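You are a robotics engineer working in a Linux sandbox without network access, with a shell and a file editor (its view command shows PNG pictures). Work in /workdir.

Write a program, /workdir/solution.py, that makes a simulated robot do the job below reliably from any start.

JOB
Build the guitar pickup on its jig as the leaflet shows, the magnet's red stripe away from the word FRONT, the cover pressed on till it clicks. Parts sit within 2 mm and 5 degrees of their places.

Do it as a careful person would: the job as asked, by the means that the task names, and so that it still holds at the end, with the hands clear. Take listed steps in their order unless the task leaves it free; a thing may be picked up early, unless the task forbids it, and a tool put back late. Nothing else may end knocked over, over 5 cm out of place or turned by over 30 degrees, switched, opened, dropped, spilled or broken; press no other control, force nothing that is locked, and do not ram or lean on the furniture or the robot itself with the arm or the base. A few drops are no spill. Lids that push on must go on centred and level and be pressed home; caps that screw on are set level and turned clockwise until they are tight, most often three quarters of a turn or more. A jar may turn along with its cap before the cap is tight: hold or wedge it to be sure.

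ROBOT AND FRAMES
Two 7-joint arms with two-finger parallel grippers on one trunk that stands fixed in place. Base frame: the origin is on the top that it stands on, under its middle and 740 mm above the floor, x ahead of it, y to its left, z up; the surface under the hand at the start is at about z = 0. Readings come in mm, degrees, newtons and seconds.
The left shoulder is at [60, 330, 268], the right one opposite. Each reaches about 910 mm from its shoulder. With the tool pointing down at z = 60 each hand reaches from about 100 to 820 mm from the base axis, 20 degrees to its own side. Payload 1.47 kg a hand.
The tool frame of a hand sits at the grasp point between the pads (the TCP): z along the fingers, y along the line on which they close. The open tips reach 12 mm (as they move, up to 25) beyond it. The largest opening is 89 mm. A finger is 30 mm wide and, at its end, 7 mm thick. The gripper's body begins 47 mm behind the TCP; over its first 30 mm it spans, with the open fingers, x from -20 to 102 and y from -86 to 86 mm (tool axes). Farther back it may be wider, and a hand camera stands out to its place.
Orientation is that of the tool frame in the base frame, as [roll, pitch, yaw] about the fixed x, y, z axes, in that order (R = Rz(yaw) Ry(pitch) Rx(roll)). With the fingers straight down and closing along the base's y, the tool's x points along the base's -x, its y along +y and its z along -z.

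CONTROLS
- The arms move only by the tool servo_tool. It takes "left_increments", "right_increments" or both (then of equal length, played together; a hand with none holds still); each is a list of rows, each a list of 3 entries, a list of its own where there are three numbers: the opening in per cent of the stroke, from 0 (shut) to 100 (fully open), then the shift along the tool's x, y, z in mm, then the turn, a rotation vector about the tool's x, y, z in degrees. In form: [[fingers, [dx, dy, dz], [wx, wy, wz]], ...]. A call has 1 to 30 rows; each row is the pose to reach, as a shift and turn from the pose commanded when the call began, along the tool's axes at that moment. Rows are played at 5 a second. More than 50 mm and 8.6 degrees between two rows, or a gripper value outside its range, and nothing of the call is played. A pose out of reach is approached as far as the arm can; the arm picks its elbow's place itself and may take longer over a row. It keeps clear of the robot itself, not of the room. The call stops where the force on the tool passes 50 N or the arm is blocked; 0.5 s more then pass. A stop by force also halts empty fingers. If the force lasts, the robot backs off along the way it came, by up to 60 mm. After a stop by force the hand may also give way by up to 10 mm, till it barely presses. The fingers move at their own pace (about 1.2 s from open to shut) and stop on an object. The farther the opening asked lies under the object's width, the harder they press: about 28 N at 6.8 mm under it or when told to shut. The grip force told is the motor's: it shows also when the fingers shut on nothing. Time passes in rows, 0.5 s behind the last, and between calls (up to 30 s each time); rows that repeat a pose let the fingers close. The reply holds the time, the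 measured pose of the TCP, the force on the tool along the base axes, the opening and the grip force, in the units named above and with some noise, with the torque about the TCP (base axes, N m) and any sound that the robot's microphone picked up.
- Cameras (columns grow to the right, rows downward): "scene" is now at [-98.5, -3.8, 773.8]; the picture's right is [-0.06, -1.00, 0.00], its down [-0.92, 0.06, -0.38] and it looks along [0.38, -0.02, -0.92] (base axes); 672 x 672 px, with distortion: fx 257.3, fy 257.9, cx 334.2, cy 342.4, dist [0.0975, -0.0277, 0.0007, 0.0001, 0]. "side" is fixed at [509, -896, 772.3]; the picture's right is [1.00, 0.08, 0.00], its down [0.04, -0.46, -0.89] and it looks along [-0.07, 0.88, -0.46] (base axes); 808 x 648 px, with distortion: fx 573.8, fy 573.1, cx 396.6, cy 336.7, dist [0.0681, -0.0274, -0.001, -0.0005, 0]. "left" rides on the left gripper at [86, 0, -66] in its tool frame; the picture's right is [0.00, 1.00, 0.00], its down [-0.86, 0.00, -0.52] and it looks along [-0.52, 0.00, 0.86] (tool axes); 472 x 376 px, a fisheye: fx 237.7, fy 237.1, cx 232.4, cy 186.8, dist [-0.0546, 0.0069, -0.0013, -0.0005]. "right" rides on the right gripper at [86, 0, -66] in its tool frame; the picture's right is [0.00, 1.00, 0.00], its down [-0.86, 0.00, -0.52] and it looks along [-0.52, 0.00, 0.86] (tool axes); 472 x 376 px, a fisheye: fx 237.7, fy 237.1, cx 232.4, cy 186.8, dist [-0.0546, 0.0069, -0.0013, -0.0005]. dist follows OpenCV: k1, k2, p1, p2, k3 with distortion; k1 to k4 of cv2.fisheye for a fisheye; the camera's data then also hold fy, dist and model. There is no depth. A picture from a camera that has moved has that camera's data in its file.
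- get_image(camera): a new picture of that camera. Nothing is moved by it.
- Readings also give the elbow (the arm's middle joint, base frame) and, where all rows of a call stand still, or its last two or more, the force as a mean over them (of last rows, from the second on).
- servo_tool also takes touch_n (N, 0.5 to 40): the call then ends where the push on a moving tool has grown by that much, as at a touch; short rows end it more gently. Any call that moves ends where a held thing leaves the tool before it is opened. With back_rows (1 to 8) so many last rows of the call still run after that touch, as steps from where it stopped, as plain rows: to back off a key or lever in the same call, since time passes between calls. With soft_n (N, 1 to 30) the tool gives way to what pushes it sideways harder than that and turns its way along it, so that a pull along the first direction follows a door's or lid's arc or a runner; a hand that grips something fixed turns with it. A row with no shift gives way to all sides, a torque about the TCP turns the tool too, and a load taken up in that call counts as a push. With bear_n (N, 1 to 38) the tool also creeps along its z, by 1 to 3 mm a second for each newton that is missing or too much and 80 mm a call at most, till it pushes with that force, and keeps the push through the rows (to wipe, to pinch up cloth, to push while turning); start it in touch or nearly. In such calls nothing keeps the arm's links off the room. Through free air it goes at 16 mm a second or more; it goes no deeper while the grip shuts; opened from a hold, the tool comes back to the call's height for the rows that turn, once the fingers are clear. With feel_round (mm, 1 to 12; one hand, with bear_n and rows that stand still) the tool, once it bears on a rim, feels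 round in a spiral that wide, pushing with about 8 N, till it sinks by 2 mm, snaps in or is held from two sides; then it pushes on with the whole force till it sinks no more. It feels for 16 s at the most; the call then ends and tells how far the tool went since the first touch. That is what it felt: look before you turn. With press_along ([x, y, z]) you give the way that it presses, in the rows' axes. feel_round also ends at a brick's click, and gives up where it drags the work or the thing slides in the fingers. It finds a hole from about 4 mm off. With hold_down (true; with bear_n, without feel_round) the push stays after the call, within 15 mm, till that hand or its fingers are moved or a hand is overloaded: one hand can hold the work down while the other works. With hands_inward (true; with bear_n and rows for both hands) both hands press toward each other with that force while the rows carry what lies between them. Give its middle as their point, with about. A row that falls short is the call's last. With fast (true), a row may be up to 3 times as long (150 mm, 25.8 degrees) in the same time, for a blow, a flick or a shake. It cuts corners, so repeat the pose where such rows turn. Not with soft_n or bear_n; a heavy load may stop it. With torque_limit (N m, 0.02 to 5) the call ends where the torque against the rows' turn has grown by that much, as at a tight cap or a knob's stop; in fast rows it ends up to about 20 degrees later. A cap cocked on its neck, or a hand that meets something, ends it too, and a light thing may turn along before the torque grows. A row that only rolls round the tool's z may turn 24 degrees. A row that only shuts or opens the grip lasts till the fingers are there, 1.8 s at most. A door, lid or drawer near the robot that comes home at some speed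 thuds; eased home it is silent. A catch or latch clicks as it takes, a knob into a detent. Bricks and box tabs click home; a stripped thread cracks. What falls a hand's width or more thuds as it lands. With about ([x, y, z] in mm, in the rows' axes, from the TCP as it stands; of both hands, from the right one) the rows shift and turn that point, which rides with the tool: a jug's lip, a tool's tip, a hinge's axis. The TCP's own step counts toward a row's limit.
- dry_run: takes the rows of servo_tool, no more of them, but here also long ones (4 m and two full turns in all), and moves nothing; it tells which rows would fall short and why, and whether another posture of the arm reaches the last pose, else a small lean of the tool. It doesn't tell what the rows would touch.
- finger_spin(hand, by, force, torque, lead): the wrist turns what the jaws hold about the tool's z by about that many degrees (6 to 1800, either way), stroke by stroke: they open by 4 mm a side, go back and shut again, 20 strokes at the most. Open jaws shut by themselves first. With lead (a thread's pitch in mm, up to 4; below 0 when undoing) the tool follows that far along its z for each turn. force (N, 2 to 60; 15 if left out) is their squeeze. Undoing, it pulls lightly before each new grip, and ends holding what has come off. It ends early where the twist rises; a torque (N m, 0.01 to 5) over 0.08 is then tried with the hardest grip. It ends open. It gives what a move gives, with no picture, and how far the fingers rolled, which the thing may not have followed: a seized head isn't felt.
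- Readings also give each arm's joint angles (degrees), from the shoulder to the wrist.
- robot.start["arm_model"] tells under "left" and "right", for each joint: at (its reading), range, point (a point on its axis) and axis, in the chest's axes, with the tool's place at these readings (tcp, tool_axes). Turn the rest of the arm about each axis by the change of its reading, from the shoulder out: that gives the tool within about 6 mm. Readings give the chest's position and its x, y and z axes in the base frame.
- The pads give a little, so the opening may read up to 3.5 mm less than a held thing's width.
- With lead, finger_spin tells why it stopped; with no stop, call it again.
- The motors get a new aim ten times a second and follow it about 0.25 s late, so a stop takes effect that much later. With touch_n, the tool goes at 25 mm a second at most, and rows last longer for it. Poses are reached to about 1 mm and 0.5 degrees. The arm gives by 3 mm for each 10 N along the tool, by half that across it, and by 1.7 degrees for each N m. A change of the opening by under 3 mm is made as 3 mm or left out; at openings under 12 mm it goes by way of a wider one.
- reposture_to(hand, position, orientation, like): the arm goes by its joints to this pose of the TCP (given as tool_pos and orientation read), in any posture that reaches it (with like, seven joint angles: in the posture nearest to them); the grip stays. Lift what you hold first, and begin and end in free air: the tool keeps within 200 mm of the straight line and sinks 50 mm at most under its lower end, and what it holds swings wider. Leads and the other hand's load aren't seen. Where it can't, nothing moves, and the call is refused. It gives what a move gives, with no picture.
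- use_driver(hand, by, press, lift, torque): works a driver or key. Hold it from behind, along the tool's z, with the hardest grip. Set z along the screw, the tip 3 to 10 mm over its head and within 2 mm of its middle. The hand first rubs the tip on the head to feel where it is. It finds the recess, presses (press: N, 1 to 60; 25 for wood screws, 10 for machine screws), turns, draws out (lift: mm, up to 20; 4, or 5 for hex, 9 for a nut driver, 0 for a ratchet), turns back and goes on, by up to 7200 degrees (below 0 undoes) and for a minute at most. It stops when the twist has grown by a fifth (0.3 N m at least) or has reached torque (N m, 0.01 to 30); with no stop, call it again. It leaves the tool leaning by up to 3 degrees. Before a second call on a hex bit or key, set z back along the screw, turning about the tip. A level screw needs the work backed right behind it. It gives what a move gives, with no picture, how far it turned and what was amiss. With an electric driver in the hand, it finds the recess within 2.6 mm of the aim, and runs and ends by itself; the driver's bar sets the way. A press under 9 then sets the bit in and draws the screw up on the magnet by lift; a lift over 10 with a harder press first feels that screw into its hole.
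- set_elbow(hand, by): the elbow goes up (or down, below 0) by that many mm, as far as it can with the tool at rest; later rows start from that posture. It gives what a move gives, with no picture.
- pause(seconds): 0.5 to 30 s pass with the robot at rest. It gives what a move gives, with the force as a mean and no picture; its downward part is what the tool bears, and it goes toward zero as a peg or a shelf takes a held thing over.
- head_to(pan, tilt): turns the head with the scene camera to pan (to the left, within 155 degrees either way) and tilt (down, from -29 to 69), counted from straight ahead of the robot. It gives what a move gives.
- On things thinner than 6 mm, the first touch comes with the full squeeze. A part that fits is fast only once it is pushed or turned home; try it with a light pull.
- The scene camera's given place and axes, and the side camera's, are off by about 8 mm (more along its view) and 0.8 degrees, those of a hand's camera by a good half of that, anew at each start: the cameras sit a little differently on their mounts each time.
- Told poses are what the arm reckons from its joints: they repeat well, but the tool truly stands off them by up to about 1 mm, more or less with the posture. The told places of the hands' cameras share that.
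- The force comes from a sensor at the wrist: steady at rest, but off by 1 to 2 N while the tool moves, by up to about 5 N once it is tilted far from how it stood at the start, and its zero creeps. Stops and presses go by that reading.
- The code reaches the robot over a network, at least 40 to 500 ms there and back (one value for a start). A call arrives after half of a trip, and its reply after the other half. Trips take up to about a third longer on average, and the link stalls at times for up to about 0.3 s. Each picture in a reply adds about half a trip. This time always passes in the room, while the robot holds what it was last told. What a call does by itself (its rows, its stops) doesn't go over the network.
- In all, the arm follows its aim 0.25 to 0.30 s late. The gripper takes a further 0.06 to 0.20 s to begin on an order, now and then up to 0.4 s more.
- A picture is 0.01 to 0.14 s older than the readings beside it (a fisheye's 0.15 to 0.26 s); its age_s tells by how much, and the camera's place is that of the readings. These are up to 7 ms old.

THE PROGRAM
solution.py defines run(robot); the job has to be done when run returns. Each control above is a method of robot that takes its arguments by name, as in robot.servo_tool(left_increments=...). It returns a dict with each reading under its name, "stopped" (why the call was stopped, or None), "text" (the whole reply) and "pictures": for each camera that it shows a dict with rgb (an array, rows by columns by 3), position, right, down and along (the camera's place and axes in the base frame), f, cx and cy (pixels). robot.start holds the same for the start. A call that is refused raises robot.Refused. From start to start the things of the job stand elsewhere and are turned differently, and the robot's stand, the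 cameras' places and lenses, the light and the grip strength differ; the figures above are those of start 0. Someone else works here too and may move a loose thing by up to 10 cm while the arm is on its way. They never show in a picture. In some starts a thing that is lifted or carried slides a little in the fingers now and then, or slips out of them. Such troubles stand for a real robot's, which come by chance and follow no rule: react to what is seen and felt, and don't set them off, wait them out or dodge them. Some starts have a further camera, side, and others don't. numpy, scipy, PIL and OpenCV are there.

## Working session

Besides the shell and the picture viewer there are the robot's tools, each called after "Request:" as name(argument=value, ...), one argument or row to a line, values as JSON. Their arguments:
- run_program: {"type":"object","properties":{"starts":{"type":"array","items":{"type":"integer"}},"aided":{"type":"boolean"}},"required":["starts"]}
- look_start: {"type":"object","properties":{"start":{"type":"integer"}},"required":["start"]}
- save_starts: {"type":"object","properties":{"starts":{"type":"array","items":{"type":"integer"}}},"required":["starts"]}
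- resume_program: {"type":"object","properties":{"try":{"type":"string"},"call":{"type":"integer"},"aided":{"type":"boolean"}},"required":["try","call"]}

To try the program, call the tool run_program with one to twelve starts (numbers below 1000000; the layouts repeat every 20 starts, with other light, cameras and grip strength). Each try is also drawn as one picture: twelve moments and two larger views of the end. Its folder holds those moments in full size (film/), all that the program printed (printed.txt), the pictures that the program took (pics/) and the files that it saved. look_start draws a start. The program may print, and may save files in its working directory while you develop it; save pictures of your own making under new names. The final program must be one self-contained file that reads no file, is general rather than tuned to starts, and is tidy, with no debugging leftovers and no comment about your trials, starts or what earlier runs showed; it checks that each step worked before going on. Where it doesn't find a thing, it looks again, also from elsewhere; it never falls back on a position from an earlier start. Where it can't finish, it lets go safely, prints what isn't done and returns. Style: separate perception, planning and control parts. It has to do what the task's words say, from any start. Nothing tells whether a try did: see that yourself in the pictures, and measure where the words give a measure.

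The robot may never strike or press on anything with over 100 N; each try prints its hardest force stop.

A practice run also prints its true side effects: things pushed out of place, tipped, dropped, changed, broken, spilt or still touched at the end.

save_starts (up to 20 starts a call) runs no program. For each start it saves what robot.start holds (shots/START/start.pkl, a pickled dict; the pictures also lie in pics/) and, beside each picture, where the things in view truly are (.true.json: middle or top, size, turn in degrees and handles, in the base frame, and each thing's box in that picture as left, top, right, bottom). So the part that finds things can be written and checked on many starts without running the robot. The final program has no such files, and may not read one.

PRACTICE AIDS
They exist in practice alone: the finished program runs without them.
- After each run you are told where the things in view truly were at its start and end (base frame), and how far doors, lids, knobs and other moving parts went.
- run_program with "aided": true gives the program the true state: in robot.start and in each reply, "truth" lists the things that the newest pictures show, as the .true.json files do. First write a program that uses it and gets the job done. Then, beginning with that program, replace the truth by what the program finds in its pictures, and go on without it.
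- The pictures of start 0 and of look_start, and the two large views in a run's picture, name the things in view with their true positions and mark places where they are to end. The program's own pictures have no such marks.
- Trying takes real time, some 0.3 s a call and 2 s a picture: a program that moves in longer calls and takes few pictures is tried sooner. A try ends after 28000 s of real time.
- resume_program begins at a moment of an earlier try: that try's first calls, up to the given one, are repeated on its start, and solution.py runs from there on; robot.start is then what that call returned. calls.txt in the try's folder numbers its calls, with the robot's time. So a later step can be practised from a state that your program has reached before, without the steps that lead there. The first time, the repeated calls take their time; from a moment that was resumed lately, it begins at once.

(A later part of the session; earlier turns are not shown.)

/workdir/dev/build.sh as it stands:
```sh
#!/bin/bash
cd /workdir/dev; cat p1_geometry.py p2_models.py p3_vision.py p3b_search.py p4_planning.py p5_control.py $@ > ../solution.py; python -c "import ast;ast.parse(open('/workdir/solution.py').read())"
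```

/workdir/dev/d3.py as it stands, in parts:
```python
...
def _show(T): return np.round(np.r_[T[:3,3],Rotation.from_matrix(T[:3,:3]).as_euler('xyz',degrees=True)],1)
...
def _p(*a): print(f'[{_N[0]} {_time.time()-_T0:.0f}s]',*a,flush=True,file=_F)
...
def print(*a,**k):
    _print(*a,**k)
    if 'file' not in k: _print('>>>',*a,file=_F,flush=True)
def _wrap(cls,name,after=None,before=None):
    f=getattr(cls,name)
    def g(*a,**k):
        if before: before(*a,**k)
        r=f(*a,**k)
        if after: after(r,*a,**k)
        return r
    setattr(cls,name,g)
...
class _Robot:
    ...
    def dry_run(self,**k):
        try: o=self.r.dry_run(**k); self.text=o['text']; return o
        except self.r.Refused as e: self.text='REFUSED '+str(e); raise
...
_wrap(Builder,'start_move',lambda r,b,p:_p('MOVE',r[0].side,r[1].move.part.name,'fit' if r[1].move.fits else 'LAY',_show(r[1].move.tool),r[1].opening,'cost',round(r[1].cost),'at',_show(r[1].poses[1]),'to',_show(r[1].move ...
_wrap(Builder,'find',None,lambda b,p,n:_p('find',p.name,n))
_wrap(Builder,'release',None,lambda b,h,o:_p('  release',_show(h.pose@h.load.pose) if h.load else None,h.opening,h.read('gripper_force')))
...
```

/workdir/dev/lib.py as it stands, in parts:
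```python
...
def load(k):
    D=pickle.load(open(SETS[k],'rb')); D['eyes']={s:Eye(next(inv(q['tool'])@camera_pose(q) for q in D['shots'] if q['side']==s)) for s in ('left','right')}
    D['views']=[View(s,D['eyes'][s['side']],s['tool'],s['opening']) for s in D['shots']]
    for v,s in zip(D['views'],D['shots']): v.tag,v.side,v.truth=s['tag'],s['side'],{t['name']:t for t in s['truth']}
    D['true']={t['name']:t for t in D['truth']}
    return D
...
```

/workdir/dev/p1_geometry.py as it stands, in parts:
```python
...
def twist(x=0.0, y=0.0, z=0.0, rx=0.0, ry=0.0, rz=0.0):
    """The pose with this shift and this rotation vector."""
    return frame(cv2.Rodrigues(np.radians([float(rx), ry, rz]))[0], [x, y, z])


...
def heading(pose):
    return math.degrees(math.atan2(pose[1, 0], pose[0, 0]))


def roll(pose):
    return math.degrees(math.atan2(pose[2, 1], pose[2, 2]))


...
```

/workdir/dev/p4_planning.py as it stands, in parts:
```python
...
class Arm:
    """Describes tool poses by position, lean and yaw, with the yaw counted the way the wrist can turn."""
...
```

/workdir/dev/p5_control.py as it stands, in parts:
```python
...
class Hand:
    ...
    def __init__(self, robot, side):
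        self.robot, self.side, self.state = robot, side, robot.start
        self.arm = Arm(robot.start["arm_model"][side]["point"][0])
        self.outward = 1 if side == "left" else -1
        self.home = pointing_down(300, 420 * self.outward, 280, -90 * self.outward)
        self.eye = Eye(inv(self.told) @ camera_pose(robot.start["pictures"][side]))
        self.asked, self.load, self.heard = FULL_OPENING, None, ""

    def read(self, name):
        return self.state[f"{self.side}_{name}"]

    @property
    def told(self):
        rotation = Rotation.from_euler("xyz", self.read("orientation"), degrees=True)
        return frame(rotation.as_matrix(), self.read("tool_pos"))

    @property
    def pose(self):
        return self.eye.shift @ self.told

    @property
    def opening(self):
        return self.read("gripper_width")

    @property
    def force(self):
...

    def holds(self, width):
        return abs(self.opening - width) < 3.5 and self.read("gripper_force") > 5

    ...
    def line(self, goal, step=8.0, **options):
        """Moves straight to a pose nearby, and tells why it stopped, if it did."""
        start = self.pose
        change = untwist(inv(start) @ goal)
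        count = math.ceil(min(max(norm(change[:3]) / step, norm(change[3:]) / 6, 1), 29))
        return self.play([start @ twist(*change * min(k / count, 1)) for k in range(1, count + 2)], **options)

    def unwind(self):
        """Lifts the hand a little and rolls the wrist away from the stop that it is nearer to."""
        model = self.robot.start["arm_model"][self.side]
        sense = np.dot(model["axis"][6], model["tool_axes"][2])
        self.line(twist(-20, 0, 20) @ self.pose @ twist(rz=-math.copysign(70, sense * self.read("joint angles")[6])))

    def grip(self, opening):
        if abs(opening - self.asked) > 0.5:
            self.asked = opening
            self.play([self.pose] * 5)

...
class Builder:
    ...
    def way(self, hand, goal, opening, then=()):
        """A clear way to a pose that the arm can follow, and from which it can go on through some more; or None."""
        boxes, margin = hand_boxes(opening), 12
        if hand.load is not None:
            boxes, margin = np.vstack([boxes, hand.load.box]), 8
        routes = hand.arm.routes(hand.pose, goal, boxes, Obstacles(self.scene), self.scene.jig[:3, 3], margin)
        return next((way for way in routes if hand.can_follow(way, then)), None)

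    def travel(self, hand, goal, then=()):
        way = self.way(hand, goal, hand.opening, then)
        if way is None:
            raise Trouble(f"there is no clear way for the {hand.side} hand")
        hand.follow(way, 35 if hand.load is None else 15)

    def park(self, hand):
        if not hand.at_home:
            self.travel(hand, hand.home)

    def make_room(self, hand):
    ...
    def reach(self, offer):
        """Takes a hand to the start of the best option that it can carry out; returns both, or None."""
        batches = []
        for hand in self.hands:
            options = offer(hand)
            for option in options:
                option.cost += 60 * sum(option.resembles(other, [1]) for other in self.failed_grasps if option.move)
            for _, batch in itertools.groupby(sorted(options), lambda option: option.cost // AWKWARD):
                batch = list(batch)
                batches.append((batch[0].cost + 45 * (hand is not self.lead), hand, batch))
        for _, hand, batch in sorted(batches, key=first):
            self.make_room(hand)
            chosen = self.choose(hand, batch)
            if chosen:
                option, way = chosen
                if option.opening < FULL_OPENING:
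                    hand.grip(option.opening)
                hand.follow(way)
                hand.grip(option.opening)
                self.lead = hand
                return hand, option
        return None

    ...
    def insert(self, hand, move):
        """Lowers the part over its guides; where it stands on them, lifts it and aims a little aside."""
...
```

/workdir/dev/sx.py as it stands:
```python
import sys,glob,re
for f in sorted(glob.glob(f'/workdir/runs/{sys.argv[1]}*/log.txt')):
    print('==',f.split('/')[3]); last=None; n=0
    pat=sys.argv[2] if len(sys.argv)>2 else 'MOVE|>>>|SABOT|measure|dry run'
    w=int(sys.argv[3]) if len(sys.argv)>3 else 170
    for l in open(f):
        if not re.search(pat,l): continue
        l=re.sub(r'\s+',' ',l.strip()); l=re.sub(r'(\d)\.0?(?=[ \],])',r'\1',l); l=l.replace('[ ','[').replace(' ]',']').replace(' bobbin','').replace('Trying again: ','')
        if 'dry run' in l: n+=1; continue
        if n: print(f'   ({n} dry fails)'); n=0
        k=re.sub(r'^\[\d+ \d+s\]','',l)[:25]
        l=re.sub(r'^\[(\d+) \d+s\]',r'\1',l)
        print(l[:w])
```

```bash
cd /workdir/dev; grep -n "dry run\|>>>\|offset black" ../runs/034_start53/log.txt | sed -n '2,6p;32,35p;150p;212,215p;300p;415,418p' | sed 's/  */ /g' | cut -c1-330; sed -n '325,348p' ../runs/034_start53/calls.txt | cut -c1-200; python - <<'E'
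import pickle,glob
s=pickle.load(open(sorted(glob.glob('/workdir/shots/*/start.pkl'))[0],'rb'))
for k in ('left','right'): print(k,s['arm_model'][k]['range'],s[k+'_joint angles'])
E
```

```text
80:[332 469s] offset black bobbin True [56, 57] [-0.15 0.15 1.22 0.27 0.18 0.75] [0.85, 0.92] [0.54 0.69] true [237.0, 39.0, 47.0] y91.0 t0
81:>>> Trying again: the right hand did not get through (None).
82:[337 471s] dry run fails right 2 [118. -62. 78. -0. 0. 106.] [117. -62. 66. 0. -0. 107.] [ 175. 118. -105. 158. 87. 121. -87.] right : row 1 (row 1: joint 1, 2 at its end (1 is at the shoulder); short by 9.0 mm and 0.0 degrees; another posture of the arm reaches the last pose)
83:[338 471s] dry run fails right 4 [118. -62. 78. -0. 0. 106.] [117. -62. 66. 0. -0. 107.] [ 175. 118. -105. 158. 87. 121. -87.] right : row 3 (row 3: joint 1, 2 at its end (1 is at the shoulder); short by 11.0 mm and 0.0 degrees; another posture of the arm reaches the last pose)
84:[339 471s] dry run fails right 5 [118. -62. 78. -0. 0. 106.] [117. -62. 66. 0. -0. 107.] [ 175. 118. -105. 158. 87. 121. -87.] right : row 4 (row 4: joint 1, 2 at its end (1 is at the shoulder); short by 11.0 mm and 0.0 degrees; another posture of the arm reaches the last pose)
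110:[371 479s] dry run fails right 6 [130. -69. 67. -0. 0. 17.] [117. -62. 91. 0. -0. 107.] [ 175. 118. -102. 160. 89. 120. 1.] right : row 2 (row 2: the arm would meet the robot's body; short by 78.0 mm and 0.0 degrees; another posture of the arm reaches the last pose)
112:[378 493s] dry run fails right 4 [117. -62. 91. 0. 0. 107.] [245. 49. 94. 0. -0. 93.] [ 175. 112. -108. 158. 83. 118. -88.] right : row 2 (row 2: the arm would meet the robot's body; short by 95.0 mm and 8.0 degrees; another posture of the arm reaches the last pose)
113:[379 494s] dry run fails right 5 [117. -62. 91. 0. 0. 107.] [245. 49. 94. 0. -0. 93.] [ 175. 112. -108. 158. 83. 118. -88.] right : row 3 (row 3: the arm would meet the robot's body; short by 95.0 mm and 0.0 degrees; another posture of the arm reaches the last pose)
114:[380 494s] dry run fails right 5 [117. -62. 91. 0. 0. 107.] [245. 49. 94. 0. -0. 93.] [ 175. 112. -108. 158. 83. 118. -88.] right : row 2 (row 2: the arm would meet the robot's body; short by 94.0 mm and 0.0 degrees; another posture of the arm reaches the last pose)
229:[495 515s] dry run fails right 4 [117. -62. 91. 0. 0. 107.] [255. 42. 119. -0. -0. 18.] [ 175. 112. -108. 158. 83. 118. -88.] right : row 2 (row 2: the arm would meet the robot's body; short by 14.0 mm and 7.0 degrees; another posture of the arm reaches the last pose)
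291:[559 527s] dry run fails right 5 [181. -21. 132. 0. 0. 65.] [119. -62. 66. 0. -0. 92.] [ 155. 102. -114. 145. 78. 113. -54.] right : row 4 (row 4: joint 1, 2 at its end (1 is at the shoulder); short by 9.0 mm and 0.0 degrees; another posture of the arm reaches the last pose)
292:[560 527s] dry run fails right 6 [181. -21. 132. 0. 0. 65.] [119. -62. 66. 0. -0. 92.] [ 155. 102. -114. 145. 78. 113. -54.] right : row 5 (row 5: joint 1, 2 at its end (1 is at the shoulder); short by 9.0 mm and 0.0 degrees; another posture of the arm reaches the last pose)
293:[561 527s] dry run fails right 5 [181. -21. 132. 0. 0. 65.] [119. -62. 66. 0. -0. 92.] [ 155. 102. -114. 145. 78. 113. -54.] right : row 4 (row 4: joint 1, 2 at its end (1 is at the shoulder); short by 9.0 mm and 0.0 degrees; another posture of the arm reaches the last pose)
294:[562 527s] dry run fails right 4 [181. -21. 132. 0. 0. 65.] [117. -62. 66. 0. -0. 107.] [ 155. 102. -114. 145. 78. 113. -54.] right : row 3 (row 3: joint 1, 2 at its end (1 is at the shoulder); short by 12.0 mm and 0.0 degrees; another posture of the arm reaches the last pose)
380:[656 558s] dry run fails right 5 [117. -62. 91. -0. 0. 107.] [253. 33. 94. -0. 0. -42.] [ 175. 113. -108. 158. 83. 118. -88.] right : row 2 (row 2: the arm would meet the robot's body; short by 87.0 mm and 23.0 degrees; another posture of the arm reaches the last pose)
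495:[771 577s] dry run fails right 5 [117. -62. 91. -0. 0. 107.] [236. 36. 119. 0. 0. 198.] [ 175. 113. -108. 158. 83. 118. -88.] right : row 2 (row 2: the arm would meet the robot's body; short by 76.0 mm and 0.0 degrees; another posture of the arm reaches the last pose)
496:[772 577s] dry run fails right 6 [117. -62. 91. -0. 0. 107.] [236. 36. 119. 0. 0. 198.] [ 175. 113. -108. 158. 83. 118. -88.] right : row 2 (row 2: the arm would meet the robot's body; short by 87.0 mm and 0.0 degrees; another posture of the arm reaches the last pose)
497:[773 577s] dry run fails right 5 [117. -62. 91. -0. 0. 107.] [236. 36. 119. 0. 0. 198.] [ 175. 113. -108. 158. 83. 118. -88.] right : row 2 (row 2: the arm would meet the robot's body; short by 91.0 mm and 24.0 degrees; another posture of the arm reaches the last pose)
505:>>> Trying again: the cream bobbin did not come up.
325 494.9 s servo_tool
326 495.1 s dry_run
327 496.1 s servo_tool
328 498.2 s servo_tool
329 498.4 s get_image
330 498.6 s dry_run
331 502.1 s servo_tool
332 502.3 s get_image
333 502.9 s dry_run
334 503.9 s servo_tool
335 505.8 s servo_tool
336 507.1 s servo_tool
337 507.3 s dry_run
338 507.5 s dry_run
339 507.6 s dry_run
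340 507.9 s dry_run
341 508.1 s dry_run
342 508.2 s dry_run
343 508.3 s dry_run
344 508.5 s dry_run
345 508.7 s dry_run
346 508.8 s dry_run
347 508.9 s dry_run
348 509.1 s dry_run
left [[-175.0, 175.0], [-116.0, 118.0], [-175.0, 175.0], [-3.0, 181.0], [-175.0, 175.0], [-95.0, 178.0], [-175.0, 175.0]] [61.6, -28.8, -23.9, 123.4, -11.3, 83.4, -138.4]
right [[-175.0, 175.0], [-116.0, 118.0], [-175.0, 175.0], [-3.0, 181.0], [-175.0, 175.0], [-95.0, 178.0], [-175.0, 175.0]] [54.2, -9.9, -24.9, 117.3, -4.4, 71.7, -149.0]
```

```bash
cd /workdir; cat > solution.py <<'E'
import numpy as np
def run(robot):
    s=robot.start
    def show(s): print(s['t'],s['right_tool_pos'],s['right_orientation'],s['right_joint angles'],s['right_elbow'],s.get('stopped'))
    show(s); print('left',s['left_tool_pos'],s['left_joint angles'])
    for h in (60,100,140):
        print(h,robot.dry_run(right_increments=[[100,[0,0,-h],[0,0,0]]])['text'][:200])
    s=robot.servo_tool(right_increments=[[100,[0,0,-20*k],[0,0,0]] for k in (1,2,3,4,5,5)]); show(s)
    like=[54.2,-9.9,-24.9,117.3,-4.4,71.7,-149.0]
    for pos,ori in (([300,-420,280],[180,0,90]),([250,-200,250],[180,0,180])):
        try:
            s=robot.reposture_to(hand='right',position=pos,orientation=ori,like=like); show(s); print(s['text'][:300]); break
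        except robot.Refused as e: print('refused',e)
    robot.get_image(camera='scene')
E
```

```text
(no output)
```

Request:
resume_program(
  try="034_start53",
  call=336,
  aided=true,
)

```text
start 53: the program ran to its end; ended at 514 s after 6 calls; force stops 0; side effects: none; picture: runs/035_start53/film.png
truly, at the start (base frame, mm): pickup baseplate middle [145.0, 38.0, 16.0], turned -38.0 degrees; bar magnet middle [290.0, 180.0, 20.0], turned 90.0 degrees; black coil bobbin middle [316.0, -150.0, 15.0], turned 84.0 degrees; cream coil bobbin middle [120.0, -72.0, 11.0], turned -41.0 degrees; pickup cover middle [252.0, -153.0, 19.0], turned -116.0 degrees; guitar pickup leaflet middle [516.0, 34.0, 133.0], turned -96.0 degrees; pickup jig middle [245.0, 40.0, 22.0], turned -90.0 degrees; pickup work board middle [245.0, 40.0, 9.0], turned -90.0 degrees; yellow pedal lead middle [264.0, -423.0, 4.0]; yellow patch plug middle [155.0, -402.0, 7.0], turned -90.0 degrees
truly, at the end (base frame, mm): pickup baseplate middle [245.0, 39.0, 38.0], turned -90.0 degrees; bar magnet middle [245.0, 39.0, 39.0], turned -90.0 degrees; black coil bobbin middle [237.0, 39.0, 47.0], turned 91.0 degrees; cream coil bobbin middle [120.0, -72.0, 11.0], turned -41.0 degrees; pickup cover middle [252.0, -153.0, 19.0], turned -116.0 degrees; yellow pedal lead middle [264.0, -423.0, 4.0]; blue pedal lead middle [264.0, 503.0, 4.0]; green pedal lead middle [264.0, -507.0, 4.0]; yellow patch plug middle [155.0, -402.0, 7.0], turned -90.0 degrees; yellow patch plug middle [155.0, -444.0, 7.0], turned -90.0 degrees; blue patch plug middle [155.0, 482.0, 7.0], turned -90.0 degrees; green patch plug middle [155.0, -486.0, 7.0], turned -90.0 degrees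; blue patch plug middle [155.0, 524.0, 7.0], turned -90.0 degrees; green patch plug middle [155.0, -528.0, 7.0], turned -90.0 degrees; red pedal lead middle [264.0, 587.0, 4.0]; red patch plug middle [155.0, 566.0, 7.0], turned -90.0 degrees
507.1 [118.1, -62.3, 77.2] [-179.9, 0.2, 106.5] [175.4, 117.7, -105.1, 158.5, 86.8, 121.3, -86.8] [-201.0, -258.1, 144.0] None
left [298.3, 421.1, 279.7] [26.0, -55.7, -31.2, 144.0, -25.1, 87.7, -82.0]
60 every row is in reach
100 every row is in reach
140 every row is in reach
509.4 [118.4, -62.2, 178.2] [-179.9, 0.1, 106.5] [167.5, 101.3, -125.0, 149.7, 64.2, 117.0, -91.4] [-217.1, -224.1, 239.9] None
513.5 [300.2, -420.5, 279.8] [-179.9, 0.0, 90.0] [6.7, -48.3, -19.3, 144.9, -14.4, 82.1, -94.4] [-123.2, -369.1, 500.0] None
t: 513.5
left_tool_pos: [298.3, 421.0, 279.7]
left_orientation: [-180.0, -0.2, -90.2]
left_force: [0.1, 0.5, -0.4]
left_torque: [-0.06, 0.01, -0.01]
left_gripper_width: 88.8
left_gripper_force: 0.1
left_joint angles: [25.9, -55.7, -31.2, 144.0, -25.1, 87.7, -82.0]
left_elbow: [-122.8, 449.1, 470.1]
```

```bash
cd /workdir/dev; python - <<'E'
def sub(f,a,b):
    s=open(f).read(); assert s.count(a)==1,(f,a); open(f,'w').write(s.replace(a,b))
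f='p5_control.py'
sub(f,'''        self.arm = Arm(robot.start["arm_model"][side]["point"][0])
''','''        self.model = robot.start["arm_model"][side]
        self.arm, self.posture = Arm(self.model["point"][0]), self.read("joint angles")
''')
sub(f,'''    def holds(self, width):''','''    @property
    def tangled(self):
        """Whether the arm has wound itself up to the end of a joint other than the wrist's roll."""
        (low, high), angles = np.transpose(self.model["range"]), np.array(self.read("joint angles"))
        return np.minimum(angles - low, high - angles)[:6].min() < 4

    def holds(self, width):''')
sub(f,'''        model = self.robot.start["arm_model"][self.side]
        sense = np.dot(model["axis"][6], model["tool_axes"][2])
''','''        sense = np.dot(self.model["axis"][6], self.model["tool_axes"][2])
''')
sub(f,'''    def grip(self, opening):''','''    def untangle(self):
        """Lifts the empty hand and has the robot take it home in a posture like the one that it started in."""
        self.line(twist(z=max(0, 180 - self.pose[2, 3])) @ self.pose, 15)
        try:
            if self.pose[2, 3] > 150:
                self.state = self.robot.reposture_to(hand=self.side, position=self.home[:3, 3].tolist(),
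                                                     orientation=[180, 0, heading(self.home)], like=self.posture)
        except self.robot.Refused as refusal:
            print(f"The {self.side} arm keeps its posture: {refusal}")

    def grip(self, opening):''')
sub(f,'''        if not hand.at_home:
            self.travel(hand, hand.home)
''','''        if not hand.at_home and (hand.tangled or not self.way(hand, hand.home, hand.opening)):
            hand.untangle()
        if not hand.at_home:
            self.travel(hand, hand.home)
''')
sub(f,'''        batches = []
        for hand in self.hands:
''','''        batches = []
        for hand in self.hands:
            if hand.tangled:
                hand.untangle()
''')
sub('d3.py',"_wrap(Builder,'find',","_wrap(Hand,'untangle',lambda r,h:_p('UNTANGLED',h.side,_show(h.pose),np.round(h.read('joint angles'))),lambda h:_p('UNTANGLE',h.side,_show(h.pose),np.round(h.read('joint angles'))))\n_wrap(Builder,'find',")
E
grep -n "def park" -A8 p5_control.py
```

```text
161:    def park(self, hand):
162-        if not hand.at_home and (hand.tangled or not self.way(hand, hand.home, hand.opening)):
163-            hand.untangle()
164-        if not hand.at_home:
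165-            self.travel(hand, hand.home)
166-
167-    def make_room(self, hand):
168-        for other in self.hands:
169-            if other is not hand:
```

```bash
cd /workdir/dev; python - <<'E'
def sub(f,a,b):
    s=open(f).read(); assert s.count(a)==1,(f,a); open(f,'w').write(s.replace(a,b))
sub('p5_control.py','''        if not hand.at_home and (hand.tangled or not self.way(hand, hand.home, hand.opening)):
            hand.untangle()
        if not hand.at_home:
            self.travel(hand, hand.home)
''','''        if hand.tangled:
            hand.untangle()
        try:
            if not hand.at_home:
                self.travel(hand, hand.home)
        except Trouble:
            hand.untangle()
            if not hand.at_home:
                raise
''')
E
./build.sh d3.py; python -c "import sys; sys.path.insert(0,'/workdir'); import solution"; rm -f log.txt; for r in 034_start50 034_start58 034_start59; do python sx.py $r "MOVE|>>>|play .* stopped stop" 150 | grep -B2 ">>> [a-z]" | grep -v "^--"; done | cut -c1-150
```

```text
304 MOVE left cover fit [0 0 31.9 180 0 180] 43.6 cost 4 at [302.2 -195.6 40.9 180 -0 -75.9] to [295 -9.8 34.9 0 -0 90.1]
312 play left stopped stopped in row 7 (left hand): the held thing left the tool; the commanded pose is now the measured one heard None [301.5 -195.3 
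>>> the cover did not come up.
198 MOVE right cream LAY [-0 -1.3 26.8 180 -10 -90] 66 cost 59 at [159.1 219.1 26.8 180 -10 171.6] to [223.9 216.2 9 -0 0 -89.6]
208 play right stopped stopped in row 6 (right hand): the held thing left the tool; the commanded pose is now the measured one heard None [220.5 216.5
>>> the right hand did not get through (stopped in row 6 (right hand): the held thing left the tool; the commanded pose is now the measured one).
== 034_start59
74 MOVE right baseplate fit [0 0 29.2 180 0 180] 39.9 cost 10 at [156.6 96.6 29.2 -180 -0 94.4] to [295.2 -9.2 27 0 0 -90.3]
>>> the baseplate has been moved.
191 MOVE right black fit [0 4 24.2 180 0 90] 66 cost 4 at [449.2 59.3 24.2 180 -0 54.6] to [287 -9.5 41.2 0 0 -90.3]
199 play right stopped stopped in row 11 (right hand): the held thing left the tool; the commanded pose is now the measured one heard None [448.8 59.4
>>> the black did not come up.
```

Request:
run_program(
  starts=[53,42,73,62],
  aided=true,
)

```text
start 53: the program ran to its end; ended at 497 s after 343 calls; force stops 0; side effects: none; picture: runs/036_start53/film.png
truly, at the start (base frame, mm): pickup baseplate middle [145.0, 38.0, 16.0], turned -38.0 degrees; bar magnet middle [290.0, 180.0, 20.0], turned 90.0 degrees; black coil bobbin middle [316.0, -150.0, 15.0], turned 84.0 degrees; cream coil bobbin middle [120.0, -72.0, 11.0], turned -41.0 degrees; pickup cover middle [252.0, -153.0, 19.0], turned -116.0 degrees; guitar pickup leaflet middle [516.0, 34.0, 133.0], turned -96.0 degrees; pickup jig middle [245.0, 40.0, 22.0], turned -90.0 degrees; pickup work board middle [245.0, 40.0, 9.0], turned -90.0 degrees; yellow pedal lead middle [264.0, -423.0, 4.0]; yellow patch plug middle [155.0, -402.0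, 7.0], turned -90.0 degrees
truly, at the end (base frame, mm): pickup baseplate middle [245.0, 40.0, 38.0], turned -90.0 degrees; bar magnet middle [245.0, 39.0, 39.0], turned -90.0 degrees; black coil bobbin middle [237.0, 39.0, 47.0], turned 90.0 degrees; cream coil bobbin middle [253.0, 39.0, 47.0], turned 90.0 degrees; pickup cover middle [245.0, 40.0, 45.0], turned -90.0 degrees; yellow pedal lead middle [264.0, -423.0, 4.0]; blue pedal lead middle [264.0, 503.0, 4.0]; green pedal lead middle [264.0, -507.0, 4.0]; yellow patch plug middle [155.0, -402.0, 7.0], turned -90.0 degrees; yellow patch plug middle [155.0, -444.0, 7.0], turned -90.0 degrees; blue patch plug middle [155.0, 482.0, 7.0], turned -90.0 degrees; green patch plug middle [155.0, -486.0, 7.0], turned -90.0 degrees; blue patch plug middle [155.0, 524.0, 7.0], turned -90.0 degrees; green patch plug middle [155.0, -528.0, 7.0], turned -90.0 degrees; red pedal lead middle [264.0, 587.0, 4.0]; red patch plug middle [155.0, 566.0, 7.0], turned -90.0 degrees
truly, parts that move: drum pad set volume knob turns from 0 (shut) to 270 (open) degrees: 0 at the start, 0 to 0 on the way, 0 at the end
The pickup is built, and its cover has clicked.

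start 42: the program ran to its end; ended at 505 s after 405 calls; force stops 0; side effects: none; picture: runs/036_start42/film.png
truly, at the start (base frame, mm): pickup baseplate middle [113.0, 228.0, 11.0], turned -84.0 degrees; bar magnet middle [290.0, 180.0, 20.0], turned 90.0 degrees; black coil bobbin middle [404.0, 150.0, 6.0], turned 42.0 degrees; cream coil bobbin middle [156.0, -131.0, 15.0], turned 21.0 degrees; pickup cover middle [243.0, -132.0, 19.0], turned -56.0 degrees; guitar pickup leaflet middle [548.0, 63.0, 133.0], turned -89.0 degrees; pickup jig middle [245.0, 40.0, 22.0], turned -90.0 degrees; pickup work board middle [245.0, 40.0, 9.0], turned -90.0 degrees; blue pedal lead middle [264.0, 503.0, 4.0]; blue patch plug middle [155.0, 482.0, 7.0], turned -90.0 degrees
truly, at the end (base frame, mm): pickup baseplate middle [245.0, 40.0, 38.0], turned -90.0 degrees; bar magnet middle [245.0, 40.0, 39.0], turned -90.0 degrees; black coil bobbin middle [237.0, 40.0, 47.0], turned 90.0 degrees; cream coil bobbin middle [253.0, 40.0, 47.0], turned 90.0 degrees; pickup cover middle [245.0, 40.0, 45.0], turned -90.0 degrees; yellow pedal lead middle [264.0, -423.0, 4.0]; blue pedal lead middle [264.0, 503.0, 4.0]; green pedal lead middle [264.0, -507.0, 4.0]; yellow patch plug middle [155.0, -402.0, 7.0], turned -90.0 degrees; yellow patch plug middle [155.0, -444.0, 7.0], turned -90.0 degrees; blue patch plug middle [155.0, 482.0, 7.0], turned -90.0 degrees; green patch plug middle [155.0, -486.0, 7.0], turned -90.0 degrees; blue patch plug middle [155.0, 524.0, 7.0], turned -90.0 degrees; green patch plug middle [155.0, -528.0, 7.0], turned -90.0 degrees; red pedal lead middle [264.0, 587.0, 4.0]; red patch plug middle [155.0, 566.0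, 7.0], turned -90.0 degrees
The pickup is built, and its cover has clicked.

start 73: the program ran to its end; ended at 499 s after 333 calls; force stops 0; side effects: none; picture: runs/036_start73/film.png
truly, at the start (base frame, mm): pickup baseplate middle [145.0, 38.0, 16.0], turned -38.0 degrees; bar magnet middle [290.0, 180.0, 20.0], turned 90.0 degrees; black coil bobbin middle [316.0, -150.0, 15.0], turned 84.0 degrees; cream coil bobbin middle [120.0, -72.0, 11.0], turned -41.0 degrees; pickup cover middle [252.0, -153.0, 19.0], turned -116.0 degrees; guitar pickup leaflet middle [516.0, 34.0, 133.0], turned -96.0 degrees; pickup jig middle [245.0, 40.0, 22.0], turned -90.0 degrees; pickup work board middle [245.0, 40.0, 9.0], turned -90.0 degrees; yellow pedal lead middle [264.0, -423.0, 4.0]; yellow patch plug middle [155.0, -402.0, 7.0], turned -90.0 degrees
truly, at the end (base frame, mm): pickup baseplate middle [245.0, 40.0, 38.0], turned -90.0 degrees; bar magnet middle [245.0, 40.0, 39.0], turned -90.0 degrees; black coil bobbin middle [237.0, 40.0, 47.0], turned 90.0 degrees; cream coil bobbin middle [253.0, 40.0, 47.0], turned 90.0 degrees; pickup cover middle [245.0, 40.0, 45.0], turned -90.0 degrees; yellow pedal lead middle [264.0, -423.0, 4.0]; blue pedal lead middle [264.0, 503.0, 4.0]; green pedal lead middle [264.0, -507.0, 4.0]; yellow patch plug middle [155.0, -402.0, 7.0], turned -90.0 degrees; yellow patch plug middle [155.0, -444.0, 7.0], turned -90.0 degrees; blue patch plug middle [155.0, 482.0, 7.0], turned -90.0 degrees; green patch plug middle [155.0, -486.0, 7.0], turned -90.0 degrees; blue patch plug middle [155.0, 524.0, 7.0], turned -90.0 degrees; green patch plug middle [155.0, -528.0, 7.0], turned -90.0 degrees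; red pedal lead middle [264.0, 587.0, 4.0]; red patch plug middle [155.0, 566.0, 7.0], turned -90.0 degrees
truly, parts that move: drum pad set volume knob turns from 0 (shut) to 270 (open) degrees: 0 at the start, 0 to 0 on the way, 0 at the end
The pickup is built, and its cover has clicked.

start 62: the program ran to its end; ended at 706 s after 530 calls; force stops 0; side effects: none; picture: runs/036_start62/film.png
truly, at the start (base frame, mm): pickup baseplate middle [113.0, 228.0, 11.0], turned -84.0 degrees; bar magnet middle [290.0, 180.0, 20.0], turned 90.0 degrees; black coil bobbin middle [404.0, 150.0, 6.0], turned 42.0 degrees; cream coil bobbin middle [156.0, -131.0, 15.0], turned 21.0 degrees; pickup cover middle [243.0, -132.0, 19.0], turned -56.0 degrees; guitar pickup leaflet middle [548.0, 63.0, 133.0], turned -89.0 degrees; pickup jig middle [245.0, 40.0, 22.0], turned -90.0 degrees; pickup work board middle [245.0, 40.0, 9.0], turned -90.0 degrees; drum pad set volume knob middle [761.0, -220.0, 84.0], turned to 0.0 degrees (shut 0.0, open 270.0); blue pedal lead middle [264.0, 503.0, 4.0]; blue patch plug middle [155.0, 482.0, 7.0], turned -90.0 degrees
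truly, at the end (base frame, mm): pickup baseplate middle [245.0, 40.0, 38.0], turned -90.0 degrees; bar magnet middle [245.0, 41.0, 39.0], turned -90.0 degrees; black coil bobbin middle [237.0, 41.0, 47.0], turned 90.0 degrees; cream coil bobbin middle [253.0, 40.0, 47.0], turned 91.0 degrees; pickup cover middle [245.0, 40.0, 45.0], turned -90.0 degrees; yellow pedal lead middle [264.0, -423.0, 4.0]; blue pedal lead middle [264.0, 503.0, 4.0]; green pedal lead middle [264.0, -507.0, 4.0]; yellow patch plug middle [155.0, -402.0, 7.0], turned -90.0 degrees; yellow patch plug middle [155.0, -444.0, 7.0], turned -90.0 degrees; blue patch plug middle [155.0, 482.0, 7.0], turned -90.0 degrees; green patch plug middle [155.0, -486.0, 7.0], turned -90.0 degrees; blue patch plug middle [155.0, 524.0, 7.0], turned -90.0 degrees; green patch plug middle [155.0, -528.0, 7.0], turned -90.0 degrees; red pedal lead middle [264.0, 587.0, 4.0]; red patch plug middle [155.0, 566.0, 7.0], turned -90.0 degrees
truly, parts that move: drum pad set volume knob turns from 0 (shut) to 270 (open) degrees: 0 at the start, 0 to 0 on the way, 0 at the end
Trying again: the left hand did not get through (stopped in row 15 (left hand): the held thing left the tool; the commanded pose is now the measured one).
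Trying again: the left hand did not get through (stopped in row 19 (left hand): the held thing left the tool; the commanded pose is now the measured one).
The pickup is built, and its cover has clicked.
```

```bash
cd /workdir/dev; python sx.py 036 "UNTANGLE|dry run" 150; python sx.py 036_start62 "MOVE|>>>|play .* stopped stop|measure bas|load " 170 | head -22;  python sx.py 033_start42 "MOVE|>>>|play .* stopped stop|measure bas|load " 170 | head -10
```

```text
== 036_start42
63 UNTANGLE left [143.4 164.2 96.7 -179.7 0 -63.1] [82 -61 -27 180 -28 60 20]
64 UNTANGLED left [300.6 420.5 280.4 179.9 -0.1 -89.8] [24 -55 -30 144 -24 87 -83]
== 036_start53
== 036_start62
== 036_start73
== 036_start62
70 measure baseplate True [14, 15] [113.5 228.4 0 -0 0 96] [0.89, 0.84] true [113, 228, 11] y-84 t0
142 MOVE left baseplate LAY [-23.7 0 39.5 180 30 180] 38.5 cost 138 at [116 204.8 39.5 -180 30 -84] to [191.3 194.8 9 0 -0 89.6]
150 load 17 [-1.6 0.2 46.1 -179.7 -29.6 -179.7] unbound [-1.3 0.3 45.7 -179.1 -29.6 -179.8] prior [-0.9 0.2 46.1 -179.8 -30.1 -179.9] 0.87
171 measure baseplate True [18, 19] [191 192.7 9 0 -0 -89.9] [0.86, 0.87] true [191, 193, 20] y-90 t0
175 MOVE right baseplate fit [0 0 29.2 180 0 180] 39.9 cost 20 at [191 192.7 38.2 180 0 90.1] to [245.1 39.8 27 0 0 -90.2]
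183 load 21 [-0.1 0.2 28.5 -179.7 0.2 -179.6] unbound [0.2 0.3 28.2 -179.1 0.1 -179.6] prior [0.1 0.2 28.5 -179.8 -0.1 179.7] 0.78
222 MOVE left magnet fit [0 0 26.5 180 0 0] 18.3 cost 13 at [291 180 43.4 -180 -0 89.5] to [245.3 40.2 36.3 0 -0 -90.7]
229 load 28 [-0.2 0 27 -180 0.2 0.8] unbound [0 0 26.7 -180 0.3 0.8] prior [0.2 -0.3 27 -180 0.2 0.1] 0.89
233 play left stopped stopped in row 15 (left hand): the held thing left the tool; the commanded pose is now the measured one heard None [261.8 94 80.9 -179.5 0 -21.2] [-
>>> the left hand did not get through (stopped in row 15 (left hand): the held thing left the tool; the commanded pose is now the measured one).
253 MOVE left magnet LAY [-0 -11.6 23 180 60 -90] 57.7 cost 107 at [272.2 125.2 37.3 -174.3 -2 -98] to [236.2 170.8 11.1 -25 -0 89.6]
260 load 34 [13.9 0.7 21.7 119.8 -0.2 -87.7] unbound [13.7 0.7 21.8 121.3 -0.1 -87.7] prior [14.1 0.2 21.7 119.7 -0.1 -90.1] 0.64
281 MOVE left magnet fit [0 0 26.5 180 0 0] 18.3 cost 41 at [237.5 172 35.4 -180 0 94.6] to [245.3 40.2 36.3 0 -0 -90.7]
288 load 38 [0.4 0.1 26.9 -179.7 0.1 0.8] unbound [0.4 0.1 26.8 -179.6 -0.3 0.8] prior [0.6 -0.2 26.9 -179.7 0.4 0.1] 0.91
292 play left stopped stopped in row 19 (left hand): the held thing left the tool; the commanded pose is now the measured one heard None [243.4 76.5 81.3 180 0.3 -38.2] [
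>>> the left hand did not get through (stopped in row 19 (left hand): the held thing left the tool; the commanded pose is now the measured one).
312 MOVE left magnet LAY [0 0 24.5 180 0 -90] 57.7 cost 75 at [243.9 89.3 51.4 180 -0 -83.4] to [235.2 170.8 8.9 0 -0 89.6]
319 load 44 [0.3 -0.3 24.6 -179.9 -0.3 -89.5] unbound [0.9 -0.3 24 179.3 -0.3 -89.5] prior [-0.2 -0.3 24.6 -179.9 -0.3 -89.9] 0.98
349 MOVE left magnet fit [0 0 26.5 180 0 180] 18.3 cost 46 at [236.2 170.7 35.4 180 0 -90.5] to [245.3 40.2 36.3 0 -0 -90.7]
356 load 50 [-0 -0 27.1 -179.8 0.3 -179.6] unbound [0.2 -0 26.8 -179.8 0.4 -179.6] prior [-0 0.3 27.1 -179.8 0.1 -179.8] 0.95
392 MOVE left black fit [0 0 24.2 180 0 -90] 66 cost 0 at [404.3 150 24.2 180 -0 -48.4] to [237.8 40.2 41.2 -0 -0 89.3]
== 033_start42
70 measure baseplate True [14, 15] [113.1 228.3 0 -0 -0 96.3] [0.85, 0.9] true [113, 228, 11] y-84 t0
142 MOVE left baseplate LAY [-23.7 0 39.5 180 30 180] 38.5 cost 138 at [115.7 204.7 39.5 -180 30 -83.7] to [190.6 194.8 9 0 -0 89.9]
151 load 17 [-0.9 0.1 45.5 179.7 -30.1 -179.9] unbound [-2.5 0.1 47.1 179.8 -29.6 -179.8] prior [-0.6 -0 45.5 179.7 -30 179.8] 0.82
152 play left stopped stopped in row 9 (left hand): the held thing left the tool; the commanded pose is now the measured one heard None [115.6 205.2 72.7 -179.9 29.6 -83.
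>>> the baseplate did not come up.
181 measure baseplate True [18, 19] [108.1 226.6 0 -0 0 -86.8] [0.88, 0.86] true [108, 226, 11] y-87 t0
244 MOVE left baseplate LAY [-0.1 0 32.4 180 30 0] 36.9 cost 99 at [108.1 226.7 32.4 180 30 -86.8] to [190.6 175.5 9 -0 0 -90.1]
251 load 21 [16.5 0.3 28.6 180 29.9 -0] unbound [16 0.3 29.1 -179.9 29.7 -0] prior [16.6 0 28.6 180 29.8 -0.2] 0.77
266 measure baseplate True [22, 23] [191 175.1 9 -0 -0 -89.8] [0.91, 0.87] true [191, 175, 20] y-90 t0
```

```bash
cd /workdir/dev && cat build.sh && ./build.sh && wc ../solution.py && awk 'length>120' ../solution.py | head; python -c "import ast;ast.parse(open('/workdir/solution.py').read());print('ok')"
```

```text
#!/bin/bash
cd /workdir/dev; cat p1_geometry.py p2_models.py p3_vision.py p3b_search.py p4_planning.py p5_control.py $@ > ../solution.py; python -c "import ast;ast.parse(open('/workdir/solution.py').read())"
 1796 10367 85568 ../solution.py
ok
```

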